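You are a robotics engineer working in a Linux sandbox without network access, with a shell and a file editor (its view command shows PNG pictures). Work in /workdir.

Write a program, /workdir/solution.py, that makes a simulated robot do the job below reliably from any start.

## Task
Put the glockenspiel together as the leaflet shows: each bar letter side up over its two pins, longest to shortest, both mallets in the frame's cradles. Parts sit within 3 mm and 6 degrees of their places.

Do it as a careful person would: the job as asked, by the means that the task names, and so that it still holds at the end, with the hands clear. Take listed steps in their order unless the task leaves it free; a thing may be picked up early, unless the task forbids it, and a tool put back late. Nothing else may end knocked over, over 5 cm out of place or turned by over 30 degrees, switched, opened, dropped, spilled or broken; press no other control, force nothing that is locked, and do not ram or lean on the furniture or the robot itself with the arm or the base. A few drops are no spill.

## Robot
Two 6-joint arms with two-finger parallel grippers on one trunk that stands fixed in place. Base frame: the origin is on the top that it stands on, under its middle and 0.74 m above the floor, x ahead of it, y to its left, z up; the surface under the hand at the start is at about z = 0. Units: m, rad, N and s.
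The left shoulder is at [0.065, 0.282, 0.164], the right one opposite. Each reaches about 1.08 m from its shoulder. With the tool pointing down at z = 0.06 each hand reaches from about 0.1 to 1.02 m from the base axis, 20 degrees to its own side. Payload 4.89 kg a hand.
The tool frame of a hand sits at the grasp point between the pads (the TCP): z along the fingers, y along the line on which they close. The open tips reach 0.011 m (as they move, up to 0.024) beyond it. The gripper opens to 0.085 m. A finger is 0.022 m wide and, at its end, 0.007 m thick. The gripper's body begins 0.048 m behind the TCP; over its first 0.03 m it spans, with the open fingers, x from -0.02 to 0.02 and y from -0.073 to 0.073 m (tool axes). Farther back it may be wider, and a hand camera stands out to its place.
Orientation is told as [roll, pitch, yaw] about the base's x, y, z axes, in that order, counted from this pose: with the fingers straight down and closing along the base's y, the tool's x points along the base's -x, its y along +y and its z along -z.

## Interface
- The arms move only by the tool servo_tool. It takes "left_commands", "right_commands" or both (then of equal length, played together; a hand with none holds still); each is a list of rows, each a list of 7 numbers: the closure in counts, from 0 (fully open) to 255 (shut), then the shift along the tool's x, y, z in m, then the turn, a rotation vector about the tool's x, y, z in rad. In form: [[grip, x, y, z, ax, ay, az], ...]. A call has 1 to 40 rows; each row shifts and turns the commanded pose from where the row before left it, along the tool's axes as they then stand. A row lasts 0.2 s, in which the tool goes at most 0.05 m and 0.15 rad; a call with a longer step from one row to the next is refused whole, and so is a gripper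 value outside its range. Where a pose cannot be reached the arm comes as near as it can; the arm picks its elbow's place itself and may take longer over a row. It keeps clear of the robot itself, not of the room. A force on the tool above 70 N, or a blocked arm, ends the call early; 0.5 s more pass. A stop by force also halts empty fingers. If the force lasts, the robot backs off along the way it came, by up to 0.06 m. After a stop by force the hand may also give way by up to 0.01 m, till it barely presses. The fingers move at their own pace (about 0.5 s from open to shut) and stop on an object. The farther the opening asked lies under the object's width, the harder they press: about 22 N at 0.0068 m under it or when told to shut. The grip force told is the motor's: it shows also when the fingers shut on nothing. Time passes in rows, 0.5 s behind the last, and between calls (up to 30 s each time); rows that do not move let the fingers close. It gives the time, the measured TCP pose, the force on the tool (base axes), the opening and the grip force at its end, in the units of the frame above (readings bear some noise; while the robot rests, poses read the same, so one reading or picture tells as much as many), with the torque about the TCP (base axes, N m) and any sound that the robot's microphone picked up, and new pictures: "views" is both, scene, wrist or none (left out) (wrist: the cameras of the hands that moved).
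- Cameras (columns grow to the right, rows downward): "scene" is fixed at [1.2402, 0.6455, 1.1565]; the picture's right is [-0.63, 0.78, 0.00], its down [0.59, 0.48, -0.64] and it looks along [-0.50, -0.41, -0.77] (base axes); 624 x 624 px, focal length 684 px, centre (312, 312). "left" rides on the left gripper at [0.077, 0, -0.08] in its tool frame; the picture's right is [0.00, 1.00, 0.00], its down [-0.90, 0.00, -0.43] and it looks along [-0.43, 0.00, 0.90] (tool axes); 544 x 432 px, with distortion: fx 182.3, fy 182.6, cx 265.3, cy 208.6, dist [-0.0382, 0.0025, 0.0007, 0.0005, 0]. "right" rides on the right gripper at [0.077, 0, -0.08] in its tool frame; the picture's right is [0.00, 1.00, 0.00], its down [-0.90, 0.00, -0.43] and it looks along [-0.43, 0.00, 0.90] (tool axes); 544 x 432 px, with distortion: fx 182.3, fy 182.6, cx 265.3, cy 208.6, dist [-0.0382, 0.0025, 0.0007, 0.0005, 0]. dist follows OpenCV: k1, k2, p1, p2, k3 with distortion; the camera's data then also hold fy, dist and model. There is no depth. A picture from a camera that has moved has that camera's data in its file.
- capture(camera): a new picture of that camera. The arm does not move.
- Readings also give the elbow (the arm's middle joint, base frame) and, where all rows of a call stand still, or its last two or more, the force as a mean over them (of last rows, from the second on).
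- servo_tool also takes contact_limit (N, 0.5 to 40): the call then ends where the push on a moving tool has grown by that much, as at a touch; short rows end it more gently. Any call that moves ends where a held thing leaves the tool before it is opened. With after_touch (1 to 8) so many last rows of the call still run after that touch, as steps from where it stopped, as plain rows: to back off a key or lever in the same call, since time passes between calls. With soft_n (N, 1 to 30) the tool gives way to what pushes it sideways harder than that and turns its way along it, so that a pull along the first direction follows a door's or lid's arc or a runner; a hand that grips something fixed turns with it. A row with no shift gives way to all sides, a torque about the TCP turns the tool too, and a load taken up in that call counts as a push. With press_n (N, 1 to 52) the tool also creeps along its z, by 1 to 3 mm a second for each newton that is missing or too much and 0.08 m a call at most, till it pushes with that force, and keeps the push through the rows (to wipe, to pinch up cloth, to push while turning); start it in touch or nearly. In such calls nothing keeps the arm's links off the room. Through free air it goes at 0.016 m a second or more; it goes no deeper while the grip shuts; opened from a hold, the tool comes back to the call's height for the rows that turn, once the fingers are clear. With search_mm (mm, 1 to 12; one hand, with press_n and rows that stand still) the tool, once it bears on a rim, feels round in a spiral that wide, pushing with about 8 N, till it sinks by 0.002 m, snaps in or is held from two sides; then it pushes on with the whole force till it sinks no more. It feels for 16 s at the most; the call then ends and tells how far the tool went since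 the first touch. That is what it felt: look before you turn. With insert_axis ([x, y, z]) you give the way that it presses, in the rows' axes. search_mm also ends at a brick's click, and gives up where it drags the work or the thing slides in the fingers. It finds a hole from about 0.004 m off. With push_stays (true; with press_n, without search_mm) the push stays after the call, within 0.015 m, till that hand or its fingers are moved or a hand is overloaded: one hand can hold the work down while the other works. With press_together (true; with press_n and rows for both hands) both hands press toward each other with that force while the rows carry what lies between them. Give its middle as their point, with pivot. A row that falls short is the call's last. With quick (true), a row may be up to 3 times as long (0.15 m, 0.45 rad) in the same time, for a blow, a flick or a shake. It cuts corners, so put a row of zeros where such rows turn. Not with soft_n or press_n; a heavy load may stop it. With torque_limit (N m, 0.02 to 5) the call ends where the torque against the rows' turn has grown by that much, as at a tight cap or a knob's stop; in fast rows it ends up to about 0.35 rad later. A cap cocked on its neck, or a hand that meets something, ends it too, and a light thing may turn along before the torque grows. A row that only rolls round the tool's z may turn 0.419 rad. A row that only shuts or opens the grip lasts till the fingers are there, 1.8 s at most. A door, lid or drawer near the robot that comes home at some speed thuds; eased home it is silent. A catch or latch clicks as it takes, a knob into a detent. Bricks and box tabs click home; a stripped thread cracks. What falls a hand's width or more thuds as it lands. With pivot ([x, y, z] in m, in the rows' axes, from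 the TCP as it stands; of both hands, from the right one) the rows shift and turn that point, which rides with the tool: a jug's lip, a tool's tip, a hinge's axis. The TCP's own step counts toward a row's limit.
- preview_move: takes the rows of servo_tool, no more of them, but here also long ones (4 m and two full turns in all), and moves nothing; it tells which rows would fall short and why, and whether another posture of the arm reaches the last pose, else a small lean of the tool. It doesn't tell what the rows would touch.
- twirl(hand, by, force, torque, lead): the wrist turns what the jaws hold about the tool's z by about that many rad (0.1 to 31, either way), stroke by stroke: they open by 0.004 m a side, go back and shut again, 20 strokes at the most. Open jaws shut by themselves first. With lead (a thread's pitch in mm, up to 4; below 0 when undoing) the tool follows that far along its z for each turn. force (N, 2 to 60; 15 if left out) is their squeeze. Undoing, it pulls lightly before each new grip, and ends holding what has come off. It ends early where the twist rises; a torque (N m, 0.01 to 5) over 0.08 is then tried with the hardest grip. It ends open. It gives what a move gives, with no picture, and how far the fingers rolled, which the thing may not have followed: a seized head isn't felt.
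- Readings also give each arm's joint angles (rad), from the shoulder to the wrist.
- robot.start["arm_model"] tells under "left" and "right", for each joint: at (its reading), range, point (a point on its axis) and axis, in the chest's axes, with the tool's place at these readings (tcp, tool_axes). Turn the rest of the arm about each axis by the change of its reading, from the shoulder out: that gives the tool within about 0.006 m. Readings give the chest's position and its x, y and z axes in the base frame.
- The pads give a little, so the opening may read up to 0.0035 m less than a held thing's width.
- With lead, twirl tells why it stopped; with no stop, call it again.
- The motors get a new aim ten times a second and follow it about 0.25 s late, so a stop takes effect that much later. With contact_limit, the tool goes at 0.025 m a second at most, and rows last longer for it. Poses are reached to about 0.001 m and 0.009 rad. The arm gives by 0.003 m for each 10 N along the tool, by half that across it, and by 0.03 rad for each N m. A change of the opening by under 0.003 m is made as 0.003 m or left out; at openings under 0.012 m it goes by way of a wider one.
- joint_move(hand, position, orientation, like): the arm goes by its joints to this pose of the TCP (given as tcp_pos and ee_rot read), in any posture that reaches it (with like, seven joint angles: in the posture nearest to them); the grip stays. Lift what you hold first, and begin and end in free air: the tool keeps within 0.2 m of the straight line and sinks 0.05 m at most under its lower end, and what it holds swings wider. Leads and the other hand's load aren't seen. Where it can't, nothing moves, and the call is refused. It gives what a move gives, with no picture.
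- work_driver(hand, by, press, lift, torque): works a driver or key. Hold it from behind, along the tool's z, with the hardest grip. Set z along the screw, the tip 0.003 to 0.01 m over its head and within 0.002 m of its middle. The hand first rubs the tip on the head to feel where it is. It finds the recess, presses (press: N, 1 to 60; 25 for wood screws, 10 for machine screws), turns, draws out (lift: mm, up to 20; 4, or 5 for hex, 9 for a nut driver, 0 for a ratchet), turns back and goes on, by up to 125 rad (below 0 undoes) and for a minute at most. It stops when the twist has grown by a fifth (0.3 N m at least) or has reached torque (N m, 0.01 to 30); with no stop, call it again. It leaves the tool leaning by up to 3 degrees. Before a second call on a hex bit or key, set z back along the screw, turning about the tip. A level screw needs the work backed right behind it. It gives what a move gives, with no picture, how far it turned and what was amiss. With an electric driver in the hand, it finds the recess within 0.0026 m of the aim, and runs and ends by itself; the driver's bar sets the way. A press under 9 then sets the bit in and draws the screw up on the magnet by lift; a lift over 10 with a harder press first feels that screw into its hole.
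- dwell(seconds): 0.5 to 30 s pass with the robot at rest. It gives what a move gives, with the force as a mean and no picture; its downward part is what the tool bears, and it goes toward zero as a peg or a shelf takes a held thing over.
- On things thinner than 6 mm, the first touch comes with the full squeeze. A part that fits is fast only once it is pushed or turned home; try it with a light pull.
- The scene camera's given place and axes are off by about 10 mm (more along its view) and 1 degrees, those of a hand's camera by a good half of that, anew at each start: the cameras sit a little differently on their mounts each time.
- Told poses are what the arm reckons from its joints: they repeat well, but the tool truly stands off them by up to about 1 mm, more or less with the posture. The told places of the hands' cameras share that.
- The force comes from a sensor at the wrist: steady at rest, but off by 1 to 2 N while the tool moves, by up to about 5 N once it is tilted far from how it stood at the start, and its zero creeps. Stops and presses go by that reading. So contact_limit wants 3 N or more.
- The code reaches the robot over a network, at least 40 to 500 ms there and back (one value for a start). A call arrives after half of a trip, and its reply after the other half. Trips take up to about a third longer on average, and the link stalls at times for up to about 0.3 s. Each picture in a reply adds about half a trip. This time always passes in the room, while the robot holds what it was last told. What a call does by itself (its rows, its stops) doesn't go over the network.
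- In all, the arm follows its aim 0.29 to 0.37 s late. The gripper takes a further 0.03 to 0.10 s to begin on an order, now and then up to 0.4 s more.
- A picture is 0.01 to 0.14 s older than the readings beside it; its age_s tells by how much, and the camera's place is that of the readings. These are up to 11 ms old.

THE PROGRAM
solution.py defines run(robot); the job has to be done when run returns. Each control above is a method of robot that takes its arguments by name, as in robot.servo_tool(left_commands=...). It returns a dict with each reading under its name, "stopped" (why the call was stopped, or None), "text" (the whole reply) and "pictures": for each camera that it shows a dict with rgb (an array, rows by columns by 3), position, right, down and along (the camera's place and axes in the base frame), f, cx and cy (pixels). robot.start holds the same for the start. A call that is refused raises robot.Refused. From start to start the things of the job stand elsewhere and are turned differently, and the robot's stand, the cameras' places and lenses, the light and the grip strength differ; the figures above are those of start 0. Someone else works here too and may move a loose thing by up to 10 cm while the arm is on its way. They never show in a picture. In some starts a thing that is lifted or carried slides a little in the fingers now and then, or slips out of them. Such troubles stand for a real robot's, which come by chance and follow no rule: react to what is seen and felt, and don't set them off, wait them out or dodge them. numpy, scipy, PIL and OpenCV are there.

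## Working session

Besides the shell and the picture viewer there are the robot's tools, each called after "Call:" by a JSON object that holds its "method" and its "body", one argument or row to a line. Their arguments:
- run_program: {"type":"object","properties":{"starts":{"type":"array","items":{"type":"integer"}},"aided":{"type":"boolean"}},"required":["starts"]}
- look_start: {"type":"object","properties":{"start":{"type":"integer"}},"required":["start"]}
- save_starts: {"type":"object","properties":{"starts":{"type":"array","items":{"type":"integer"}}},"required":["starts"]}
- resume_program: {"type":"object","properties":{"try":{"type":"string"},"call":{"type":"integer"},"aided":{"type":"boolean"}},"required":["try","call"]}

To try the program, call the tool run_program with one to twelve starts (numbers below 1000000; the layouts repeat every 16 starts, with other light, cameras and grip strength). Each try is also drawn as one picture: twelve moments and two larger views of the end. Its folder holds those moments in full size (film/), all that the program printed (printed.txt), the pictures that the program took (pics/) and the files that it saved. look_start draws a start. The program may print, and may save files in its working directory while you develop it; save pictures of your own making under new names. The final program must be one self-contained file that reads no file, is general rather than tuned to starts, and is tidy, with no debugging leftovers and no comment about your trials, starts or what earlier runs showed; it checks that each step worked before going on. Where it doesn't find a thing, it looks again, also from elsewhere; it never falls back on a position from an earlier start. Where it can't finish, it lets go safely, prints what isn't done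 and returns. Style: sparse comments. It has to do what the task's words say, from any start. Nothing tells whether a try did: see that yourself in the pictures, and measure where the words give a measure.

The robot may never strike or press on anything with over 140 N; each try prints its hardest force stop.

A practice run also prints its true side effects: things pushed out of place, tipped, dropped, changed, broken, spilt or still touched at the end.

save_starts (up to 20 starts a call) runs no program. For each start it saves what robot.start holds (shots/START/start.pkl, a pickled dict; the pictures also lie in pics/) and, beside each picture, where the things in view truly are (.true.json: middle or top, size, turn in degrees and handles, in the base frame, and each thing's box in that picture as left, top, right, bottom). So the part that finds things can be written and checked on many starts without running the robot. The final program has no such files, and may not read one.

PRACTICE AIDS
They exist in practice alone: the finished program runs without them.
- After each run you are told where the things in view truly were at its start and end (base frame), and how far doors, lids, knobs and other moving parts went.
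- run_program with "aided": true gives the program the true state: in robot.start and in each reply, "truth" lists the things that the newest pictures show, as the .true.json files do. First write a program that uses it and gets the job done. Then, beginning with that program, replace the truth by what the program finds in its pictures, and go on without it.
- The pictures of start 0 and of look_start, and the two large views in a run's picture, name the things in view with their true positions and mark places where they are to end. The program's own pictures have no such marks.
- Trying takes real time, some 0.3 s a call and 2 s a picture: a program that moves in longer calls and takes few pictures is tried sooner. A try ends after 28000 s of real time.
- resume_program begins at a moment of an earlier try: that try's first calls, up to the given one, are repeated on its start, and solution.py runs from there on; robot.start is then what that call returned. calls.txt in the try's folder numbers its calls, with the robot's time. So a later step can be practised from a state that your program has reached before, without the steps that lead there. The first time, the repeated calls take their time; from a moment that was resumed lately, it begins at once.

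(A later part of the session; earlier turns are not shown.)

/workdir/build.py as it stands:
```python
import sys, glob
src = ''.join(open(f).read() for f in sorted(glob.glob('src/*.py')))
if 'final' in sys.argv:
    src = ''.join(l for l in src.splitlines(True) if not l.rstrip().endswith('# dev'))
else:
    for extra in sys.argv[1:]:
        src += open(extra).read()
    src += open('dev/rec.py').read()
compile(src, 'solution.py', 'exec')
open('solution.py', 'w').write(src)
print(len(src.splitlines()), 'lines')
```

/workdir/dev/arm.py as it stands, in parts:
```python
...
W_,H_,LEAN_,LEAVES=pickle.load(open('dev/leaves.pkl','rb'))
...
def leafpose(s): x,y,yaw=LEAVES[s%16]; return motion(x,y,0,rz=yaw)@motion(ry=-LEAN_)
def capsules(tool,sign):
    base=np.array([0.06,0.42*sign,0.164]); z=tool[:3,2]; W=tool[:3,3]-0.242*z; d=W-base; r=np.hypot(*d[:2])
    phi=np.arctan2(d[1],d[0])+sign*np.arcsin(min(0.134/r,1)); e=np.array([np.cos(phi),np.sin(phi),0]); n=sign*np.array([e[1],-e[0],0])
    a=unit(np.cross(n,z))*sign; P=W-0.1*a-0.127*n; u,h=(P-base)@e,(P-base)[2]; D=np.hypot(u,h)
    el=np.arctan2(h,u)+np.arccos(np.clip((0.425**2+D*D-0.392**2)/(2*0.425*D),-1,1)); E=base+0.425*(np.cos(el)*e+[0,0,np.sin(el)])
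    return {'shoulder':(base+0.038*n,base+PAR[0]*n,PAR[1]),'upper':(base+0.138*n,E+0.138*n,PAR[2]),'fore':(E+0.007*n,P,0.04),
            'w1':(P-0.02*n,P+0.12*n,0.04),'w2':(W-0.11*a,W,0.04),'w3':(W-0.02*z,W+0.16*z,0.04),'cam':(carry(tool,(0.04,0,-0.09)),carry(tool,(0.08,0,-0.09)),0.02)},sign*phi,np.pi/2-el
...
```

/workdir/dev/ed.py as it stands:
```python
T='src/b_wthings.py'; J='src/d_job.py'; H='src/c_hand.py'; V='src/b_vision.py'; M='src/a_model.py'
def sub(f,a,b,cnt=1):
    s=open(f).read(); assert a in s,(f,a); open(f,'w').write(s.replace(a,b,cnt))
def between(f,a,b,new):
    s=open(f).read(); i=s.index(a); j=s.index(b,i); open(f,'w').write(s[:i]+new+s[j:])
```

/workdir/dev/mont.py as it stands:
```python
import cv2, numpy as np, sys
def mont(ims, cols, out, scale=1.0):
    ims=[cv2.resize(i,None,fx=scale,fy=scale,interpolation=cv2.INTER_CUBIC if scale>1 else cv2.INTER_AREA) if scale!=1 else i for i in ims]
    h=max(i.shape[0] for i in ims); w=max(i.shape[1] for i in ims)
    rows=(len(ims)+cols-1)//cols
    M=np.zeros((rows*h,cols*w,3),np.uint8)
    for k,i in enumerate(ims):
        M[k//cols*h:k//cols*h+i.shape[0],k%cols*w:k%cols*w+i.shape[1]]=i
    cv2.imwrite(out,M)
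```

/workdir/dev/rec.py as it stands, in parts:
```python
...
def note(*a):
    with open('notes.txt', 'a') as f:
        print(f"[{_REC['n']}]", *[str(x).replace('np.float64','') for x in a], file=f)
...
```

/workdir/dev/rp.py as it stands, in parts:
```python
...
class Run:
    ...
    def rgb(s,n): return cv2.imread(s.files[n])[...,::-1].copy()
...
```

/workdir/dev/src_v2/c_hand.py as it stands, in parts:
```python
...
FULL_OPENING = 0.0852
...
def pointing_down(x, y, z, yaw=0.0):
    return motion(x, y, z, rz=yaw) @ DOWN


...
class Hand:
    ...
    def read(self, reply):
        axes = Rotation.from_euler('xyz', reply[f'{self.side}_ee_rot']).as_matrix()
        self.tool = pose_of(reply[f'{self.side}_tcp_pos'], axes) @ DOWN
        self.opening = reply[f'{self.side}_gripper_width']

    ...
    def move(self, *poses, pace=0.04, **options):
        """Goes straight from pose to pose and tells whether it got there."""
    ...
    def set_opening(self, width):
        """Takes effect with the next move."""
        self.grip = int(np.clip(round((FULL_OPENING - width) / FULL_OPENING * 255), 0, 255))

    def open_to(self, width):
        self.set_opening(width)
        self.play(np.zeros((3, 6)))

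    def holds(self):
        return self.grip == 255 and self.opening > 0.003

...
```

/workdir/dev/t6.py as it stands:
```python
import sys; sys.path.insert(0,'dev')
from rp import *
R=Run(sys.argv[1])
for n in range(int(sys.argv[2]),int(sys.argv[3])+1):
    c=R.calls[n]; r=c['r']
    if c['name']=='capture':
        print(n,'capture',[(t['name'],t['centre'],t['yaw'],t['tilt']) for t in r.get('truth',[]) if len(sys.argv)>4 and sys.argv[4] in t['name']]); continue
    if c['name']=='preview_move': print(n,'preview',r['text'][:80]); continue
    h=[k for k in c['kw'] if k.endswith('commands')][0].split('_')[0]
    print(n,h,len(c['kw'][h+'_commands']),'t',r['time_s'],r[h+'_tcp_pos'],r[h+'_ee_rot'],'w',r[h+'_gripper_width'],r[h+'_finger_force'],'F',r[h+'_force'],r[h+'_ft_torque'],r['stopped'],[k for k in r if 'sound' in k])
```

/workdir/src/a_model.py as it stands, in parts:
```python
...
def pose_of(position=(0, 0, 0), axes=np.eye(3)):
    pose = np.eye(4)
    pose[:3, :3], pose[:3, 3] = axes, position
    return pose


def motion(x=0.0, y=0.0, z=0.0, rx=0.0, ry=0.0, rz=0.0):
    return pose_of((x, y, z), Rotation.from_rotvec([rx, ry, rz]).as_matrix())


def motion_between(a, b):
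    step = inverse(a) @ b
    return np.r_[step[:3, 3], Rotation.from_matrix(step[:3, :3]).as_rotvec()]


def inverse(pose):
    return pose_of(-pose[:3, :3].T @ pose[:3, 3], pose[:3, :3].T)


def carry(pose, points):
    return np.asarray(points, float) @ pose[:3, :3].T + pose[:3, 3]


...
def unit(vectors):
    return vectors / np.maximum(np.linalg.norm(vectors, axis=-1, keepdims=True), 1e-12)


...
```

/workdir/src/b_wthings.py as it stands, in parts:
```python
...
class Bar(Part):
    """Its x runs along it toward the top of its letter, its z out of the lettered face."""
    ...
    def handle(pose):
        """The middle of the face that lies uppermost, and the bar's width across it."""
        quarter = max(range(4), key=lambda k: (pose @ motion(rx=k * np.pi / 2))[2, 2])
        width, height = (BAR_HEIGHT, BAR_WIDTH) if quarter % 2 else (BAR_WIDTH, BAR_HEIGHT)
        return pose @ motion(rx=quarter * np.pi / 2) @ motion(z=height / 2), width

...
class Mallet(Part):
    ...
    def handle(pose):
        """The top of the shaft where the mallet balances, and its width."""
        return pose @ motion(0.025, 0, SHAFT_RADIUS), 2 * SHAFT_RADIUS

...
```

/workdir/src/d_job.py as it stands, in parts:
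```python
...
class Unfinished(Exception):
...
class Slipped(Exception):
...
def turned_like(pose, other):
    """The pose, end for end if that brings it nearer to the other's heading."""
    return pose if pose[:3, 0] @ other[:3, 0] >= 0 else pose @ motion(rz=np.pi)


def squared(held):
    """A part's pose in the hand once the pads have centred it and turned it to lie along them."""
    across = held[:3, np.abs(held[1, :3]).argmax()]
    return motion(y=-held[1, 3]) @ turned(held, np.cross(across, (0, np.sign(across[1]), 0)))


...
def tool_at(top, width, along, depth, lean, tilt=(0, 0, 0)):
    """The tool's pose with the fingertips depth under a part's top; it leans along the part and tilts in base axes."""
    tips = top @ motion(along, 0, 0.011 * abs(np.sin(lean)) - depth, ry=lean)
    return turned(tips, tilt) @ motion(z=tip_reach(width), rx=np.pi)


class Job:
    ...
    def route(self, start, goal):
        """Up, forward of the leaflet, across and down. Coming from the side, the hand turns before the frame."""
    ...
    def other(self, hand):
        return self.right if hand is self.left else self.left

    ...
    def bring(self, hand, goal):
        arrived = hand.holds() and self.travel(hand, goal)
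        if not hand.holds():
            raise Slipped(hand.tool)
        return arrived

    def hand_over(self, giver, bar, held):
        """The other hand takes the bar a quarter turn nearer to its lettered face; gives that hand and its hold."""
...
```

```bash
cd /workdir; python dev/t6.py 18 8 18 "short blue" | grep capture | cut -c1-200; cut -c1-200 runs/019_start50/notes.txt | grep -v astray; python dev/t6.py 19 9 27 | cut -c1-250; python - <<'EOF'
import sys; sys.path.insert(0,'dev')
from rp import *
R=Run('18')
cv2.imwrite('v/a.png',np.hstack([R.rgb(n)[...,::-1] for n in (6,14,20)]))
EOF
```

```text
8 capture [('short blue tone bar', [0.535, -0.291, 0.011], 101.0, 0)]
14 capture [('short blue tone bar', [0.562, -0.268, 0.011], 101.0, 0)]
16 capture [('short blue tone bar', [0.562, -0.268, 0.011], 101.0, 0)]
18 capture [('short blue tone bar', [0.562, -0.268, 0.011], 101.0, 0)]
[3] frame [([0.4121, 0.0153, -0.0004], (-0.005), [{'felt': (349, 389), 'pin': (159, 196), 'cradle': (166, 172)}]), ([0.4119, 0.0085, 0.0016], (-0.004), [{'felt': (319, 386), 'pin': (25, 200), 'cradle'
[3] long orange bar
[9]   survey long orange bar [((1.0), [0.4108, -0.1196, 0.0484], (3.111), (-0.003), (0.01)), ((1.0), [0.4108, -0.1196, 0.0485], (3.111), (-0.003), (-0.0)), ((1.0), [0.4108, -0.1196, 0.0484], (3.111), 
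[9]     letter [0.1  0.08 0.   0.  ]
[9]   grasp right 0.013 0.036 True -0.0
[16]    SHORT [111.2  39.1  17.4   2.4  -2.   -0.8] [ 0.646 -0.031  0.404]
[16]   handover 0.0219 [111.2  39.1 -42.6   2.4  -2.   -0.8]
[18]    SHORT [108.1  38.4  18.7   2.8  -2.   -1.7] [ 0.646 -0.031  0.404]
[22]    STOP stopped in row 13 (right hand): the force on the tool changed by as much as was asked; the commanded pose now lies on the row's line, as far along as the tool got
9 capture []
10 right 16 t 144.2 [0.4103, -0.1196, 0.0906] [-0.004, 0.001, -0.031] w 0.036 0.0 F [0.5, -0.4, 0.5] [0.05, 0.07, 0.0] None []
11 right 7 t 146.4 [0.4104, -0.1195, 0.0632] [-0.004, 0.001, -0.031] w 0.036 0.1 F [0.2, -0.2, 0.2] [0.03, 0.02, 0.01] None []
12 right 3 t 148.1 [0.4103, -0.1195, 0.0634] [-0.009, -0.003, -0.031] w 0.0219 34.0 F [0.6, -0.4, 1.2] [0.04, 0.09, 0.01] None []
13 right 3 t 149.6 [0.4099, -0.1196, 0.0833] [-0.009, -0.005, -0.031] w 0.0219 34.1 F [0.5, 0.1, -0.8] [-0.01, 0.07, -0.01] None []
14 right 11 t 152.7 [0.5146, -0.0695, 0.335] [-0.004, -0.002, -0.784] w 0.0219 33.9 F [-0.3, -0.8, -1.5] [0.11, -0.04, -0.01] None []
15 right 13 t 156.1 [0.5891, 0.0051, 0.3206] [1.569, -0.002, -0.784] w 0.0219 34.0 F [-0.8, 1.1, 0.1] [-0.13, 0.07, -0.12] None []
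16 left 17 t 159.8 [0.5966, 0.0742, 0.431] [-0.004, 0.396, -0.784] w 0.0219 0.1 F [0.0, 0.5, 0.0] [-0.08, 0.01, 0.02] None []
17 left 3 t 161.3 [0.5969, 0.0749, 0.4307] [-0.003, 0.398, -0.783] w 0.0219 0.0 F [0.1, 0.6, -0.3] [-0.08, 0.03, 0.02] None []
18 left 4 t 162.3 [0.5978, 0.072, 0.4285] [-0.004, 0.396, -0.783] w 0.0219 0.1 F [0.2, 0.1, 0.0] [-0.04, 0.03, 0.01] None []
19 right 13 t 165.7 [0.5142, -0.0692, 0.335] [0.004, 0.0, -0.787] w 0.0219 34.0 F [0.7, 0.0, -0.2] [0.01, 0.11, 0.0] None []
20 right 40 t 174.6 [0.5149, -0.0687, 0.2147] [0.006, 0.0, -0.787] w 0.0219 33.8 F [0.4, -0.4, -0.6] [0.05, 0.06, 0.01] None []
21 right 40 t 183.5 [0.5155, -0.0686, 0.095] [0.004, 0.0, -0.787] w 0.0219 33.8 F [0.2, 0.1, -0.6] [-0.03, 0.03, 0.0] None []
22 right 25 t 186.7 [0.5155, -0.0686, 0.0635] [0.004, -0.002, -0.787] w 0.0219 33.9 F [0.4, -0.3, -1.0] [0.04, 0.06, 0.0] stopped in row 13 (right hand): the force on the tool changed by as much as was asked; the commanded pose now lies on the row's 
23 right 2 t 188.0 [0.5154, -0.0686, 0.0642] [0.004, 0.0, -0.787] w 0.0219 33.7 F [0.6, -0.4, -0.9] [0.05, 0.09, 0.0] None []
24 right 3 t 189.6 [0.5154, -0.0686, 0.0642] [0.004, 0.0, -0.787] w 0.0297 0.1 F [0.6, -0.5, -0.4] [0.08, 0.09, 0.0] None []
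25 right 4 t 191.3 [0.5152, -0.0689, 0.09] [0.006, 0.0, -0.787] w 0.0297 0.1 F [0.3, -0.2, -0.3] [0.02, 0.03, -0.02] None []
26 right 14 t 195.0 [0.4815, -0.3195, 0.5003] [0.0, -0.003, 0.005] w 0.0297 0.0 F [0.3, 0.0, -0.8] [-0.01, 0.06, -0.01] None []
27 left 9 t 197.7 [0.4798, 0.3201, 0.4998] [0.0, -0.002, -0.005] w 0.0219 0.1 F [-0.2, 0.1, -0.5] [0.0, -0.05, 0.0] None []
```

```bash
cd /workdir && python - <<'EOF'
import sys; sys.path.insert(0,'dev')
from rp import *
R=Run('19')
for n in (16,18): print(R.calls[n]['r']['text'][:900]); print()
EOF
ls runs/019_start50/film; cat runs/019_start50/calls.txt | sed -n '55,64p' | cut -c1-150
```

```text
time_s: 159.8
left_tcp_pos: [0.5966, 0.0742, 0.431]
left_ee_rot: [-0.004, 0.396, -0.784]
left_force: [0.0, 0.5, 0.0]
left_ft_torque: [-0.08, 0.01, 0.02]
left_gripper_width: 0.0219
left_finger_force: 0.1
left_joint angles: [0.414, 0.86, 0.0, 0.019, 0.508, 1.709, -0.344]
left_elbow: [0.3519, 0.2839, 0.441]
left hand out of reach, approached as far as the arm can: row 13 (row 13: joint 3 at its end (1 is at the shoulder); short by 0.007 m and 0.0 rad)
right_tcp_pos: [0.5892, 0.0051, 0.3202]
right_ee_rot: [1.569, -0.002, -0.786]
right_force: [-0.8, 1.2, -0.1]
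right_ft_torque: [-0.11, 0.05, -0.12]
right_gripper_width: 0.0219
right_finger_force: 33.5
right_joint angles: [0.307, 0.473, 0.0, 2.059, 4.102, 1.093, 1.567]
right_elbow: [0.2432, -0.3548, 0.542]
left joints allow a turn about the tool's z of: [2.618, -3.316]
chest position: [0.0001, -0.0001, 0.164]
chest axes: [[1.0, -0.0001, 0.0], [0

time_s: 162.3
left_tcp_pos: [0.5978, 0.072, 0.4285]
left_ee_rot: [-0.004, 0.396, -0.783]
left_force: [0.2, 0.1, 0.0]
left_ft_torque: [-0.04, 0.03, 0.01]
left_gripper_width: 0.0219
left_finger_force: 0.1
left_joint angles: [0.415, 0.864, 0.0, 0.021, 0.511, 1.707, -0.342]
left_elbow: [0.3531, 0.2829, 0.44]
left hand out of reach, approached as far as the arm can: row 1 (row 1: joint 3 at its end (1 is at the shoulder); short by 0.037 m and 0.0 rad)
right_tcp_pos: [0.5892, 0.005, 0.32]
right_ee_rot: [1.569, -0.002, -0.786]
right_force: [-0.8, 1.3, -0.1]
right_ft_torque: [-0.11, 0.05, -0.12]
right_gripper_width: 0.0219
right_finger_force: 34.0
right_joint angles: [0.307, 0.473, 0.0, 2.059, 4.102, 1.093, 1.567]
right_elbow: [0.2432, -0.3548, 0.542]
left joints allow a turn about the tool's z of: [2.618, -3.316]
chest position: [0.0001, -0.0001, 0.164]
chest axes: [[1.0, 0.0, 0.0], [0.0, 1.0, 

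00_0s.png
01_19s.png
02_41s.png
03_61s.png
04_76s.png
05_88s.png
06_105s.png
07_121s.png
08_144s.png
09_161s.png
10_187s.png
11_198s.png
55 148.1 s servo_tool
56 149.6 s servo_tool
57 152.7 s servo_tool
58 156.1 s servo_tool
59 159.8 s servo_tool
60 161.3 s servo_tool
61 162.3 s servo_tool
62 165.7 s servo_tool
63 174.6 s servo_tool
64 183.5 s servo_tool
```

View /workdir/runs/019_start50/film.png

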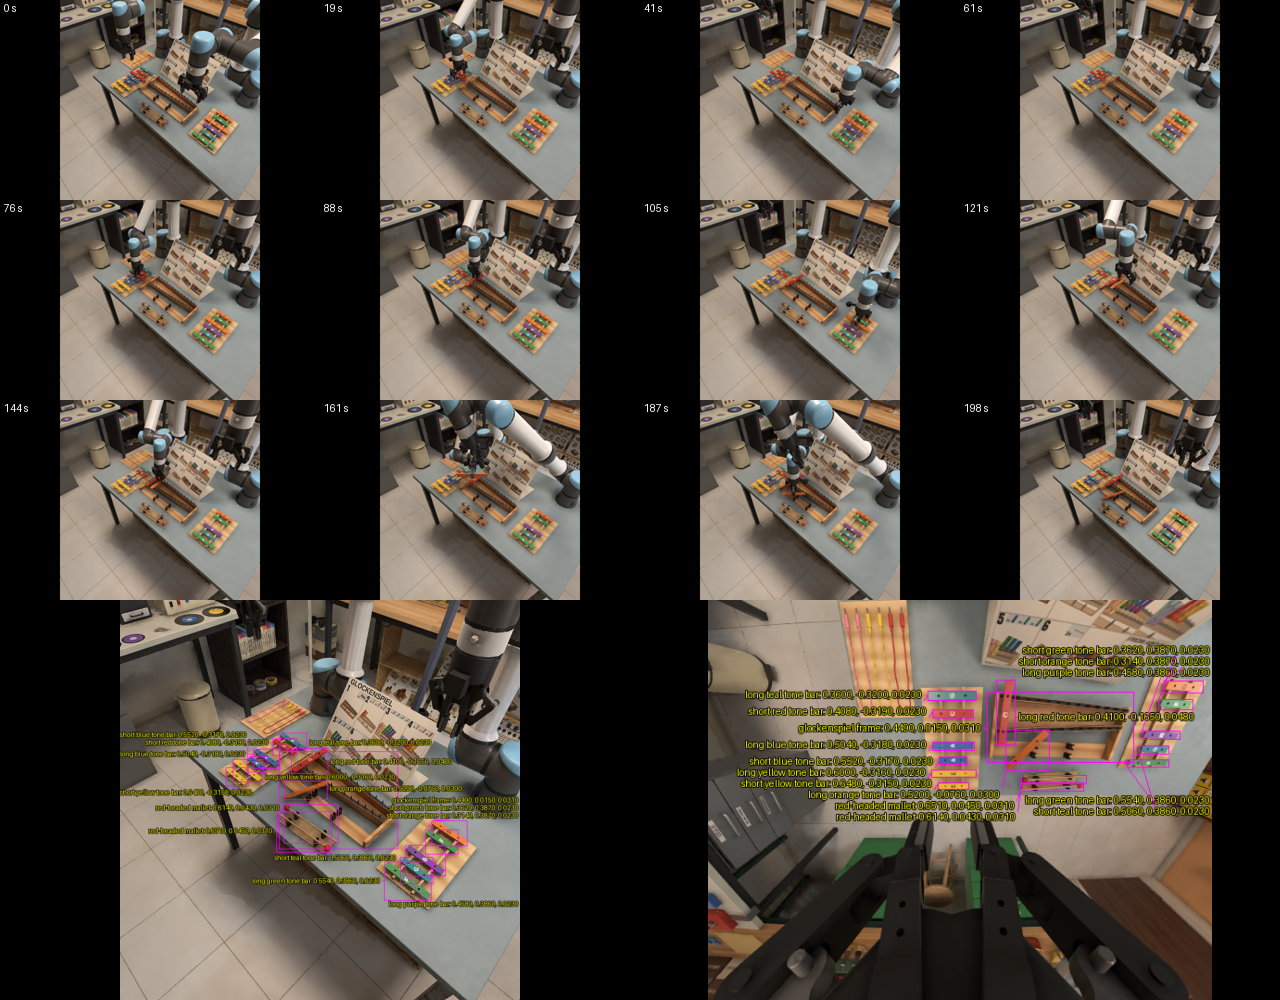

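```bash
cd /workdir && cat dev/arm.py | head -60; sed -n 1,30p dev/push4.py | cut -c1-200; python - <<'EOF'
import pickle,glob
s=pickle.load(open(glob.glob('/workdir/shots/*/start.pkl')[0],'rb')); print(s['arm_model']['left'])
EOF
```

```text
import sys; sys.path.insert(0,'dev')
from rp import *
W_,H_,LEAN_,LEAVES=pickle.load(open('dev/leaves.pkl','rb'))
PAR=[0.185,0.06,0.05,0.2]
def leafpose(s): x,y,yaw=LEAVES[s%16]; return motion(x,y,0,rz=yaw)@motion(ry=-LEAN_)
def capsules(tool,sign):
    base=np.array([0.06,0.42*sign,0.164]); z=tool[:3,2]; W=tool[:3,3]-0.242*z; d=W-base; r=np.hypot(*d[:2])
    phi=np.arctan2(d[1],d[0])+sign*np.arcsin(min(0.134/r,1)); e=np.array([np.cos(phi),np.sin(phi),0]); n=sign*np.array([e[1],-e[0],0])
    a=unit(np.cross(n,z))*sign; P=W-0.1*a-0.127*n; u,h=(P-base)@e,(P-base)[2]; D=np.hypot(u,h)
    el=np.arctan2(h,u)+np.arccos(np.clip((0.425**2+D*D-0.392**2)/(2*0.425*D),-1,1)); E=base+0.425*(np.cos(el)*e+[0,0,np.sin(el)])
    return {'shoulder':(base+0.038*n,base+PAR[0]*n,PAR[1]),'upper':(base+0.138*n,E+0.138*n,PAR[2]),'fore':(E+0.007*n,P,0.04),
            'w1':(P-0.02*n,P+0.12*n,0.04),'w2':(W-0.11*a,W,0.04),'w3':(W-0.02*z,W+0.16*z,0.04),'cam':(carry(tool,(0.04,0,-0.09)),carry(tool,(0.08,0,-0.09)),0.02)},sign*phi,np.pi/2-el
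def clearance(tool,sign,L):
    caps,phi,lift=capsules(tool,sign); out={}
    for k,(a,b,r) in caps.items():
        q=carry(inverse(L),np.linspace(a,b,40)); c=np.c_[0*q[:,0],np.clip(q[:,1],-W_/2,W_/2),np.clip(q[:,2],0,H_)]
        out[k]=np.linalg.norm(q-c,axis=1).min()-r
    k=min(out,key=out.get); return out[k],k
def truth(s):
    d={}
    for f in glob.glob(f'shots/{s}/pics/*.true.json'):
        for x in json.load(open(f))['things']: d[x['name']+(str(round(x['centre'][0],2)) if 'mallet' in x['name'] else '')]=x
    return d
if __name__=='__main__':
    R=Run('9:9')
    for n in (5,30,60):
        r=R.calls[n]['r']
        if 'left_tcp_pos' in r:
            for side,sg in (('left',1),('right',-1)): print(np.round(capsules(pointing_down(*r[side+'_tcp_pos']),sg)[1:],3),r[side+'_joint angles'][:2])
    for s in range(16):
        t=truth(s); L=leafpose(s); f=t['glockenspiel frame']; F=motion(*f['centre'][:2],0,rz=np.radians(f['yaw']-90))@motion(-0.037); line=[]
        for k in range(13):
            b=Bar(k); x,y,_=t[b.name.replace(' bar',' tone bar')]['centre']; sg=1 if y>0.1 else -1
            c=[clearance(pointing_down(x,y,0.036),sg,L),clearance(pointing_down(*carry(F,(0,0.03*(k-6),0.068))),sg,L)]
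            line+=[f"{'LR'[sg<0]}{k}{'gp'[i]}{d*1000:.0f}{n[0]}" for i,(d,n) in enumerate(c) if d<0.0]
        st=pickle.load(open(f'shots/{s}/start.pkl','rb'))
        print(s,[round(clearance(pointing_down(*st[h+'_tcp_pos']),sg,L)[0]*1000) for h,sg in(('left',1),('right',-1))],' '.join(line))
import sys; sys.path.insert(0,'dev')
from push import *
import push, arm
def clr(tool,sign,L):
    caps,phi,lift=capsules(tool,sign); out=1
    for k in ('w1','w2','w3','cam'):
        a,b,r=caps[k]
        q=carry(inverse(L),np.linspace(a,b,40)); c=np.c_[0*q[:,0],np.clip(q[:,1],-W_/2,W_/2),np.clip(q[:,2],0,H_)]
        out=min(out,np.linalg.norm(q-c,axis=1).min()-r)
    return out
def swing(W,sg):
    a,o=W[0]-0.06,W[1]*sg-0.42
    return np.arctan2(o,a)+np.arcsin(min(0.134/np.hypot(a,o),1))
def plan(top,sg,X0,Y0,kt,tmax,lmax):
    best=None
    for lean,tilt in product(np.arange(0,lmax+0.01,0.04),np.arange(0,tmax+0.01,0.04)):
        tips=top@motion(0,0,0.011*np.sin(lean)-0.014,ry=lean*-sg*top[1,0])
        tool=turned(tips,(0,tilt,0))@motion(z=0.0244,rx=np.pi)
        W=carry(tool,(0,0,-0.242))
        inside=max(min(X0-W[0],Y0-W[1]*sg),0)
        c=max(swing(W,sg),0.2)+0.3*lean+kt*tilt+20*inside
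        if best is None or c<best[0]: best=(c,tool,lean,tilt)
    return best[1:]
def sim(s,*par,verbose=False):
    t=truth(s); L=Leaf(LEAVES[s]); f=t['glockenspiel frame']; F=motion(*f['centre'][:2],0,rz=np.radians(f['yaw']-90))@motion(-0.037); tools=[]; nt=0
    for k in range(13):
        b=Bar(k); T=t[b.name.replace(' bar',' tone bar')]; x,y,_=T['centre']; sg=1 if y>0.1 else -1
        pose=motion(x,y,0.023,rz=np.radians(T['yaw']+90)); 
        if pose[1,0]>0: pose=pose@motion(rz=np.pi)
        tool,lean,tilt=plan(pose@motion(z=0.003),sg,*par); nt=max(nt,tilt)
{'at': [-0.02862, 0.24522, 0.0, 1.42349, 1.66871, 1.57097, -0.02915], 'range': [[-2.96706, 2.96706], [-1.65806, 1.95477], [0.0, 0.0], [0.03491, 2.86234], [-1.15192, 4.76475], [-2.96706, 2.96706], [-3.05433, 3.05433]], 'point': [[0.06, 0.42, 0.0], [0.064, 0.2821, 0.0], [0.064, 0.2821, 0.0], [0.1634, 0.416, 0.4123], [0.5533, 0.4272, 0.374], [0.557, 0.3002, 0.374], [0.6569, 0.3031, 0.274]], 'axis': [[0.0, 0.0, -1.0], [-0.0287, 0.9996, 0.0], [0.0, 0.0, 0.0], [-0.0287, 0.9996, 0.0], [0.0287, -0.9996, 0.0], [0.9996, 0.0287, -0.0001], [0.0001, -0.0001, 1.0]], 'slides': [False, False, False, False, False, False, False], 'tcp': [0.6569, 0.3031, 0.1319], 'tool_axes': [[-1.0, 0.0004, 0.0001], [0.0004, 1.0, 0.0001], [-0.0001, 0.0001, -1.0]]}
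```

```bash
cd /workdir && cat > dev/ho.py <<'EOF'
import sys; sys.path.insert(0,'dev')
from arm import *
def kin(tool,sign):
    base=np.array([0.06,0.42*sign,0.164]); z=tool[:3,2]; W=tool[:3,3]-0.242*z; d=W-base; r=np.hypot(*d[:2])
    phi=np.arctan2(d[1],d[0])+sign*np.arcsin(min(0.134/r,1)); e=np.array([np.cos(phi),np.sin(phi),0]); n=sign*np.array([e[1],-e[0],0])
    a=unit(np.cross(n,z))*sign; P=W-0.1*a-0.127*n; D=np.hypot((P-base)@e,(P-base)[2])
    return D,abs(n@z),r,sign*phi
def ev(x,z,az,y=0.0,back=0.1):
    out=dict(D=0,s=0,r=9,phi=-9,leaf=9)
    for sg,ts,gl in product((1,-1),(1,-1),(0,0.4,-0.4)):
        if gl and False: continue
        tip=ts*np.pi/2; up=pointing_down(x,y,z,tip-sg*az); hold=motion(ry=gl)@motion(z=-0.015)
        off=up@motion(rx=tip)@hold; b=motion(*-back*off[:3,2]); rdy=b@up@hold
        way=motion_between(rdy,b@off)
        tools=[(off,sg),(b@off,sg),(rdy,sg),(rdy@motion(*way/2),sg)]
        top=motion(x,y,z+0.011,rz=tip-sg*az)
        for away in (1,-1):
            t=tool_at(top,0.006,0.033*away,0.01,0.4*away); tools+=[(t,-sg),(t@motion(z=-0.04),-sg)]
        for t,s in tools:
            D,sing,r,phi=kin(t,s); out['D']=max(out['D'],D); out['s']=max(out['s'],sing); out['r']=min(out['r'],r); out['phi']=max(out['phi'],phi)
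            caps=capsules(t,s)[0]
            for L in LP:
                for k in ('w1','w2','w3','cam','fore'):
                    a,b_,rr=caps[k]; q=carry(L,np.linspace(a,b_,12)); c=np.c_[0*q[:,0],np.clip(q[:,1],-W_/2,W_/2),np.clip(q[:,2],0,H_)]
                    out['leaf']=min(out['leaf'],np.linalg.norm(q-c,axis=1).min()-rr)
    return {k:round(float(v),3) for k,v in out.items()}
LP=[inverse(leafpose(s)) for s in range(16)]
print(W_,H_,LEAN_,np.round(np.array([LEAVES[s] for s in range(16)]).T,2))
for x,z,az in product((0.48,0.52,0.56),(0.18,0.24,0.3),(0.5,0.785,1.0)): print(x,z,az,ev(x,z,az))
EOF
python dev/ho.py
```

```text
0.42328932544232123 0.2977450921047749 0.5459053717579853 [[ 0.27  0.27  0.29  0.27  0.27  0.25  0.26  0.26  0.27  0.25  0.27  0.29  0.27  0.3   0.29  0.27]
 [ 0.07  0.08 -0.02 -0.08  0.05 -0.04  0.05  0.05 -0.03  0.08  0.    0.09  0.09 -0.04  0.03 -0.05]
 [-0.11  0.02 -0.1   0.02 -0.09 -0.03 -0.02 -0.05 -0.03 -0.03 -0.06 -0.1  -0.07  0.01  0.03  0.07]]
0.48 0.18 0.5 {'D': 0.721, 's': 0.815, 'r': 0.243, 'phi': -0.032, 'leaf': -0.04}
0.48 0.18 0.785 {'D': 0.727, 's': 0.975, 'r': 0.237, 'phi': 0.161, 'leaf': -0.04}
0.48 0.18 1.0 {'D': 0.725, 's': 1.0, 'r': 0.252, 'phi': 0.188, 'leaf': -0.04}
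0.48 0.24 0.5 {'D': 0.751, 's': 0.815, 'r': 0.243, 'phi': -0.032, 'leaf': -0.04}
0.48 0.24 0.785 {'D': 0.757, 's': 0.975, 'r': 0.237, 'phi': 0.161, 'leaf': -0.04}
0.48 0.24 1.0 {'D': 0.756, 's': 1.0, 'r': 0.252, 'phi': 0.188, 'leaf': -0.04}
0.48 0.3 0.5 {'D': 0.785, 's': 0.815, 'r': 0.243, 'phi': -0.032, 'leaf': -0.04}
0.48 0.3 0.785 {'D': 0.791, 's': 0.975, 'r': 0.237, 'phi': 0.161, 'leaf': -0.04}
0.48 0.3 1.0 {'D': 0.789, 's': 1.0, 'r': 0.252, 'phi': 0.188, 'leaf': -0.039}
0.52 0.18 0.5 {'D': 0.745, 's': 0.767, 'r': 0.276, 'phi': -0.026, 'leaf': -0.04}
0.52 0.18 0.785 {'D': 0.753, 's': 0.97, 'r': 0.267, 'phi': 0.141, 'leaf': -0.04}
0.52 0.18 1.0 {'D': 0.752, 's': 1.0, 'r': 0.274, 'phi': 0.168, 'leaf': -0.04}
0.52 0.24 0.5 {'D': 0.774, 's': 0.767, 'r': 0.276, 'phi': -0.026, 'leaf': -0.04}
0.52 0.24 0.785 {'D': 0.782, 's': 0.97, 'r': 0.267, 'phi': 0.141, 'leaf': -0.04}
0.52 0.24 1.0 {'D': 0.781, 's': 1.0, 'r': 0.274, 'phi': 0.168, 'leaf': -0.039}
0.52 0.3 0.5 {'D': 0.807, 's': 0.767, 'r': 0.276, 'phi': -0.026, 'leaf': -0.04}
0.52 0.3 0.785 {'D': 0.815, 's': 0.97, 'r': 0.267, 'phi': 0.141, 'leaf': -0.039}
0.52 0.3 1.0 {'D': 0.814, 's': 1.0, 'r': 0.274, 'phi': 0.168, 'leaf': -0.013}
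0.56 0.18 0.5 {'D': 0.771, 's': 0.769, 'r': 0.311, 'phi': -0.023, 'leaf': -0.04}
0.56 0.18 0.785 {'D': 0.78, 's': 0.966, 'r': 0.299, 'phi': 0.125, 'leaf': -0.04}
0.56 0.18 1.0 {'D': 0.78, 's': 1.0, 'r': 0.3, 'phi': 0.152, 'leaf': -0.036}
0.56 0.24 0.5 {'D': 0.799, 's': 0.769, 'r': 0.311, 'phi': -0.023, 'leaf': -0.04}
0.56 0.24 0.785 {'D': 0.808, 's': 0.966, 'r': 0.299, 'phi': 0.125, 'leaf': -0.035}
0.56 0.24 1.0 {'D': 0.808, 's': 1.0, 'r': 0.3, 'phi': 0.152, 'leaf': -0.009}
0.56 0.3 0.5 {'D': 0.83, 's': 0.769, 'r': 0.311, 'phi': -0.023, 'leaf': -0.024}
0.56 0.3 0.785 {'D': 0.84, 's': 0.966, 'r': 0.299, 'phi': 0.125, 'leaf': -0.004}
0.56 0.3 1.0 {'D': 0.84, 's': 1.0, 'r': 0.3, 'phi': 0.152, 'leaf': 0.022}
```

```bash
cd /workdir && python - <<'EOF'
s=open('dev/ho.py').read()
s=s.replace("def ev(x,z,az,y=0.0,back=0.1):","def ev(x,z,az,tau,y=0.0,back=0.08):").replace("off=up@motion(rx=tip)@hold","off=up@motion(rx=ts*tau)@hold")
s=s.replace("top=motion(x,y,z+0.011,rz=tip-sg*az)","top=Bar.handle(up@motion(rx=ts*tau))[0]")
s=s[:s.index("print(W_")]+"for x,z,az,tau in product((0.52,0.56),(0.18,0.24),(0.785,1.1),(0.9,1.0)): print(x,z,az,tau,ev(x,z,az,tau))\n"
open('dev/ho.py','w').write(s)
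EOF
python dev/ho.py
```

```text
0.52 0.18 0.785 0.9 {'D': 0.776, 's': 0.771, 'r': 0.359, 'phi': -0.055, 'leaf': 0.024}
0.52 0.18 0.785 1.0 {'D': 0.771, 's': 0.817, 'r': 0.34, 'phi': -0.023, 'leaf': 0.003}
0.52 0.18 1.1 0.9 {'D': 0.723, 's': 0.82, 'r': 0.351, 'phi': -0.021, 'leaf': 0.046}
0.52 0.18 1.1 1.0 {'D': 0.725, 's': 0.867, 'r': 0.334, 'phi': 0.014, 'leaf': 0.027}
0.52 0.24 0.785 0.9 {'D': 0.801, 's': 0.771, 'r': 0.359, 'phi': -0.055, 'leaf': 0.067}
0.52 0.24 0.785 1.0 {'D': 0.798, 's': 0.817, 'r': 0.34, 'phi': -0.023, 'leaf': 0.038}
0.52 0.24 1.1 0.9 {'D': 0.749, 's': 0.82, 'r': 0.351, 'phi': -0.021, 'leaf': 0.081}
0.52 0.24 1.1 1.0 {'D': 0.752, 's': 0.867, 'r': 0.334, 'phi': 0.014, 'leaf': 0.059}
0.56 0.18 0.785 0.9 {'D': 0.809, 's': 0.773, 'r': 0.391, 'phi': -0.05, 'leaf': 0.056}
0.56 0.18 0.785 1.0 {'D': 0.804, 's': 0.817, 'r': 0.371, 'phi': -0.021, 'leaf': 0.035}
0.56 0.18 1.1 0.9 {'D': 0.757, 's': 0.82, 'r': 0.379, 'phi': -0.019, 'leaf': 0.079}
0.56 0.18 1.1 1.0 {'D': 0.758, 's': 0.867, 'r': 0.362, 'phi': 0.013, 'leaf': 0.061}
0.56 0.24 0.785 0.9 {'D': 0.833, 's': 0.773, 'r': 0.391, 'phi': -0.05, 'leaf': 0.091}
0.56 0.24 0.785 1.0 {'D': 0.829, 's': 0.817, 'r': 0.371, 'phi': -0.021, 'leaf': 0.066}
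0.56 0.24 1.1 0.9 {'D': 0.782, 's': 0.82, 'r': 0.379, 'phi': -0.019, 'leaf': 0.111}
0.56 0.24 1.1 1.0 {'D': 0.785, 's': 0.867, 'r': 0.362, 'phi': 0.013, 'leaf': 0.092}
```

```bash
cd /workdir && cat > /tmp/e5.py <<'EOF'
import sys; sys.path.insert(0,'dev')
from ed import *
between(J,"    def hand_over(","    @staticmethod\n    def refit_held",'''    def hand_over(self, giver, bar, held):
        """The other hand takes the bar a quarter turn nearer to its lettered face; gives that hand and its hold."""
        taker = self.other(giver)
        side = -np.sign(held[1, 2]) if abs(held[1, 2]) > 0.7 else giver.sign
        upright = pointing_down(0.55, 0, 0.18, side * np.pi / 2 - 1.1 * giver.sign)
        hold = inverse(held @ pose_of(axes=np.round(held[:3, :3].T)))
        ready, offered = upright @ motion(0, 0.16 * side, -0.05) @ hold, upright @ motion(rx=0.9 * side) @ hold
        if self.bring(giver, ready) and giver.move(offered) and giver.holds():
            pose = giver.tool @ held
            top, width = bar.handle(pose)
            top = turned_like(top, motion(rz=np.pi))
            taken = carry(inverse(top) @ giver.tool, (0, 0, 0.015))[0]
            away = 1 if taken < 0 else -1
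            tool = tool_at(top, width, taken + 0.033 * away, 0.010, 0.4 * away)
            above = tool @ motion(z=-0.05)
            taker.set_opening(width + 0.016)
            if taker.move(*self.route(taker.aim, above)) and taker.move(tool, pace=0.005, contact_limit=5):
                taker.open_to(0)
            note('  handover', taker.opening, np.round(motion_between(tool, taker.tool) * 1000, 1))  # dev
            if taker.holds():
                giver.open_to(giver.opening + 0.02)
                giver.move(offered @ motion(z=-0.07), ready)
                return taker, squared(inverse(taker.tool) @ pose)
            taker.open_to(width + 0.016)
            taker.move(above)
        giver.move(ready)
        if giver.holds():
            raise Unfinished(f'the {bar.name} could not be turned over')
        raise Slipped(giver.tool)

''')
EOF
python /tmp/e5.py; python dev/res.py 17:50 43 "long orange" | tail -2
```

```text
1324 lines
```

Call:
{"method": "resume_program", "body": {
  "try": "017_start50",
  "call": 43,
  "aided": true
}}

```text
start 50: the program ran to its end; ended at 248 s after 53 calls; force stops 0; side effects: none; picture: runs/020_start50/film.png
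truly, at the start (base frame, m): glockenspiel frame middle [0.449, 0.015, 0.031], turned 89.0 degrees; long red tone bar middle [0.456, -0.318, 0.023], turned -179.0 degrees; long orange tone bar middle [0.41, 0.386, 0.023], turned 180.0 degrees; long yellow tone bar middle [0.6, -0.316, 0.023], turned -179.0 degrees; long green tone bar middle [0.554, 0.386, 0.023], turned 180.0 degrees; long teal tone bar middle [0.36, -0.32, 0.023], turned -179.0 degrees; long blue tone bar middle [0.504, -0.318, 0.023], turned -179.0 degrees; long purple tone bar middle [0.458, 0.386, 0.023], turned 180.0 degrees; short red tone bar middle [0.408, -0.319, 0.023], turned -179.0 degrees; short orange tone bar middle [0.314, 0.387, 0.023], turned 180.0 degrees; short yellow tone bar middle [0.648, -0.315, 0.023], turned -179.0 degrees; short green tone bar middle [0.362, 0.387, 0.023], turned 180.0 degrees; short teal tone bar middle [0.506, 0.386, 0.023], turned 180.0 degrees; short blue tone bar middle [0.552, -0.317, 0.023], turned -179.0 degrees; red-headed mallet middle [0.651, 0.045, 0.031], turned 95.0 degrees; red-headed mallet middle [0.614, 0.043, 0.031], turned -85.0 degrees
truly, at the end (base frame, m): glockenspiel frame middle [0.449, 0.015, 0.031], turned 89.0 degrees; long red tone bar middle [0.41, -0.165, 0.048], turned 89.0 degrees; long orange tone bar middle [0.41, -0.134, 0.048], turned 90.0 degrees; long yellow tone bar middle [0.6, -0.316, 0.023], turned -179.0 degrees; long green tone bar middle [0.554, 0.386, 0.023], turned 180.0 degrees; long teal tone bar middle [0.36, -0.32, 0.023], turned -179.0 degrees; long blue tone bar middle [0.504, -0.318, 0.023], turned -179.0 degrees; long purple tone bar middle [0.458, 0.386, 0.023], turned 180.0 degrees;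 short red tone bar middle [0.408, -0.319, 0.023], turned -179.0 degrees; short orange tone bar middle [0.314, 0.387, 0.023], turned 180.0 degrees; short yellow tone bar middle [0.648, -0.315, 0.023], turned -179.0 degrees; short green tone bar middle [0.362, 0.387, 0.023], turned 180.0 degrees; short teal tone bar middle [0.506, 0.386, 0.023], turned 180.0 degrees; short blue tone bar middle [0.552, -0.317, 0.023], turned -179.0 degrees; red-headed mallet middle [0.651, 0.045, 0.031], turned 95.0 degrees; red-headed mallet middle [0.614, 0.043, 0.031], turned -85.0 degrees
Not in place: long yellow bar, long green bar, long teal bar, long blue bar, long purple bar, short red bar, short orange bar, short yellow bar, short green bar, short teal bar, short blue bar, inner mallet, outer mallet.
cpu 12.1
```

```bash
cd /workdir; cut -c1-140 runs/020_start50/notes.txt | grep -v astray | head -20; cat > dev/drops.py <<'EOF'


# ---- forced drops: one for most parts; the run ends at the first part that is not recovered
_DROP = dict(rng=None, armed=False)
_play = Hand.play
def _drop_play(self, steps, **options):
    rng = _DROP['rng']
    steps = list(steps)
    if self.holds() and not options and len(steps) > 8 and _DROP['armed']:
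        _DROP['armed'] = False
        k = int(rng.integers(len(steps) // 3, len(steps) - 2))
        wide = int(np.clip(round((FULL_OPENING - self.opening - 0.008) / FULL_OPENING * 255), 0, 255))
        rows = [[255 if i < k else wide, *map(float, s)] for i, s in enumerate(steps[:k + 3])]
        rows += [[wide, 0, 0, 0, 0, 0, 0]] * 2 + [[255, 0, 0, 0, 0, 0, 0]] * 2
        reply = self.robot.servo_tool(**{f'{self.side}_commands': rows[:40]}, views='none')
        self.read(reply)
        note('  FORCED', k, len(steps), np.round(self.tool[:3, 3], 3), self.opening)
        return False
    return _play(self, steps, **options)
Hand.play = _drop_play
_install = Job.install
def _drop_install(self, part):
    if _DROP['rng'] is None:
        _DROP['rng'] = np.random.default_rng(int(self.left.robot.start['pictures']['scene']['rgb'].sum()))
    _DROP['armed'] = _DROP['rng'].random() < 0.6
    _install(self, part)
    if part not in self.home:
        raise Unfinished('gave up ' + part.name)
Job.install = _drop_install
EOF
python build.py dev/drops.py
```

```text
[3] frame [([0.4121, 0.0153, -0.0003], (-0.005), [{'felt': (352, 388), 'pin': (148, 196), 'cradle': (164, 172)}]), ([0.412, 0.0087, 0.0015],
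[3] long orange bar
[9]   survey long orange bar [((1.0), [0.4109, -0.1196, 0.0485], (3.111), (-0.004), (0.0)), ((1.0), [0.4109, -0.1196, 0.0485], (3.111), (-0.
[9]     letter [0.13 0.14 0.   0.  ]
[9]   grasp right 0.013 0.036 True 0.0
[18]   handover 0.006 [ 0.   1.2 -0.8  4.  -0.5 -6. ]
[26]   handover 0.0219 [ 0.2 -0.1  0.1  1.9  0.1 -2. ]
[31]    STOP stopped in row 12 (right hand): the force on the tool changed by as much as was asked; the commanded pose now lies on the row's
[40]   survey long orange bar [((1.0), [0.4566, -0.3186, 0.0236], (1.601), (-0.003), (-0.01)), ((1.0), [0.4567, -0.3186, 0.0236], (1.601), (
[40]     letter [0.73 0.86 0.   0.  ]
[40]   grasp right 0.013 0.036 True 0.0
[46]   held 0.89 [ 0.1 -0.3  0.2  0.   3.8  4.5]
[46]   refit [-1.   1.   0.4  0.2 -1.1  0.6] [{'felt': (149, 217), 'pin': (94, 108), 'cradle': (67, 78)}]
[52]   glance 1.0 [0.6 0.  1.8 0.5 4.3 4.9]
[52]     letter [0.88 0.7  0.   0.  ]
1321 lines
```

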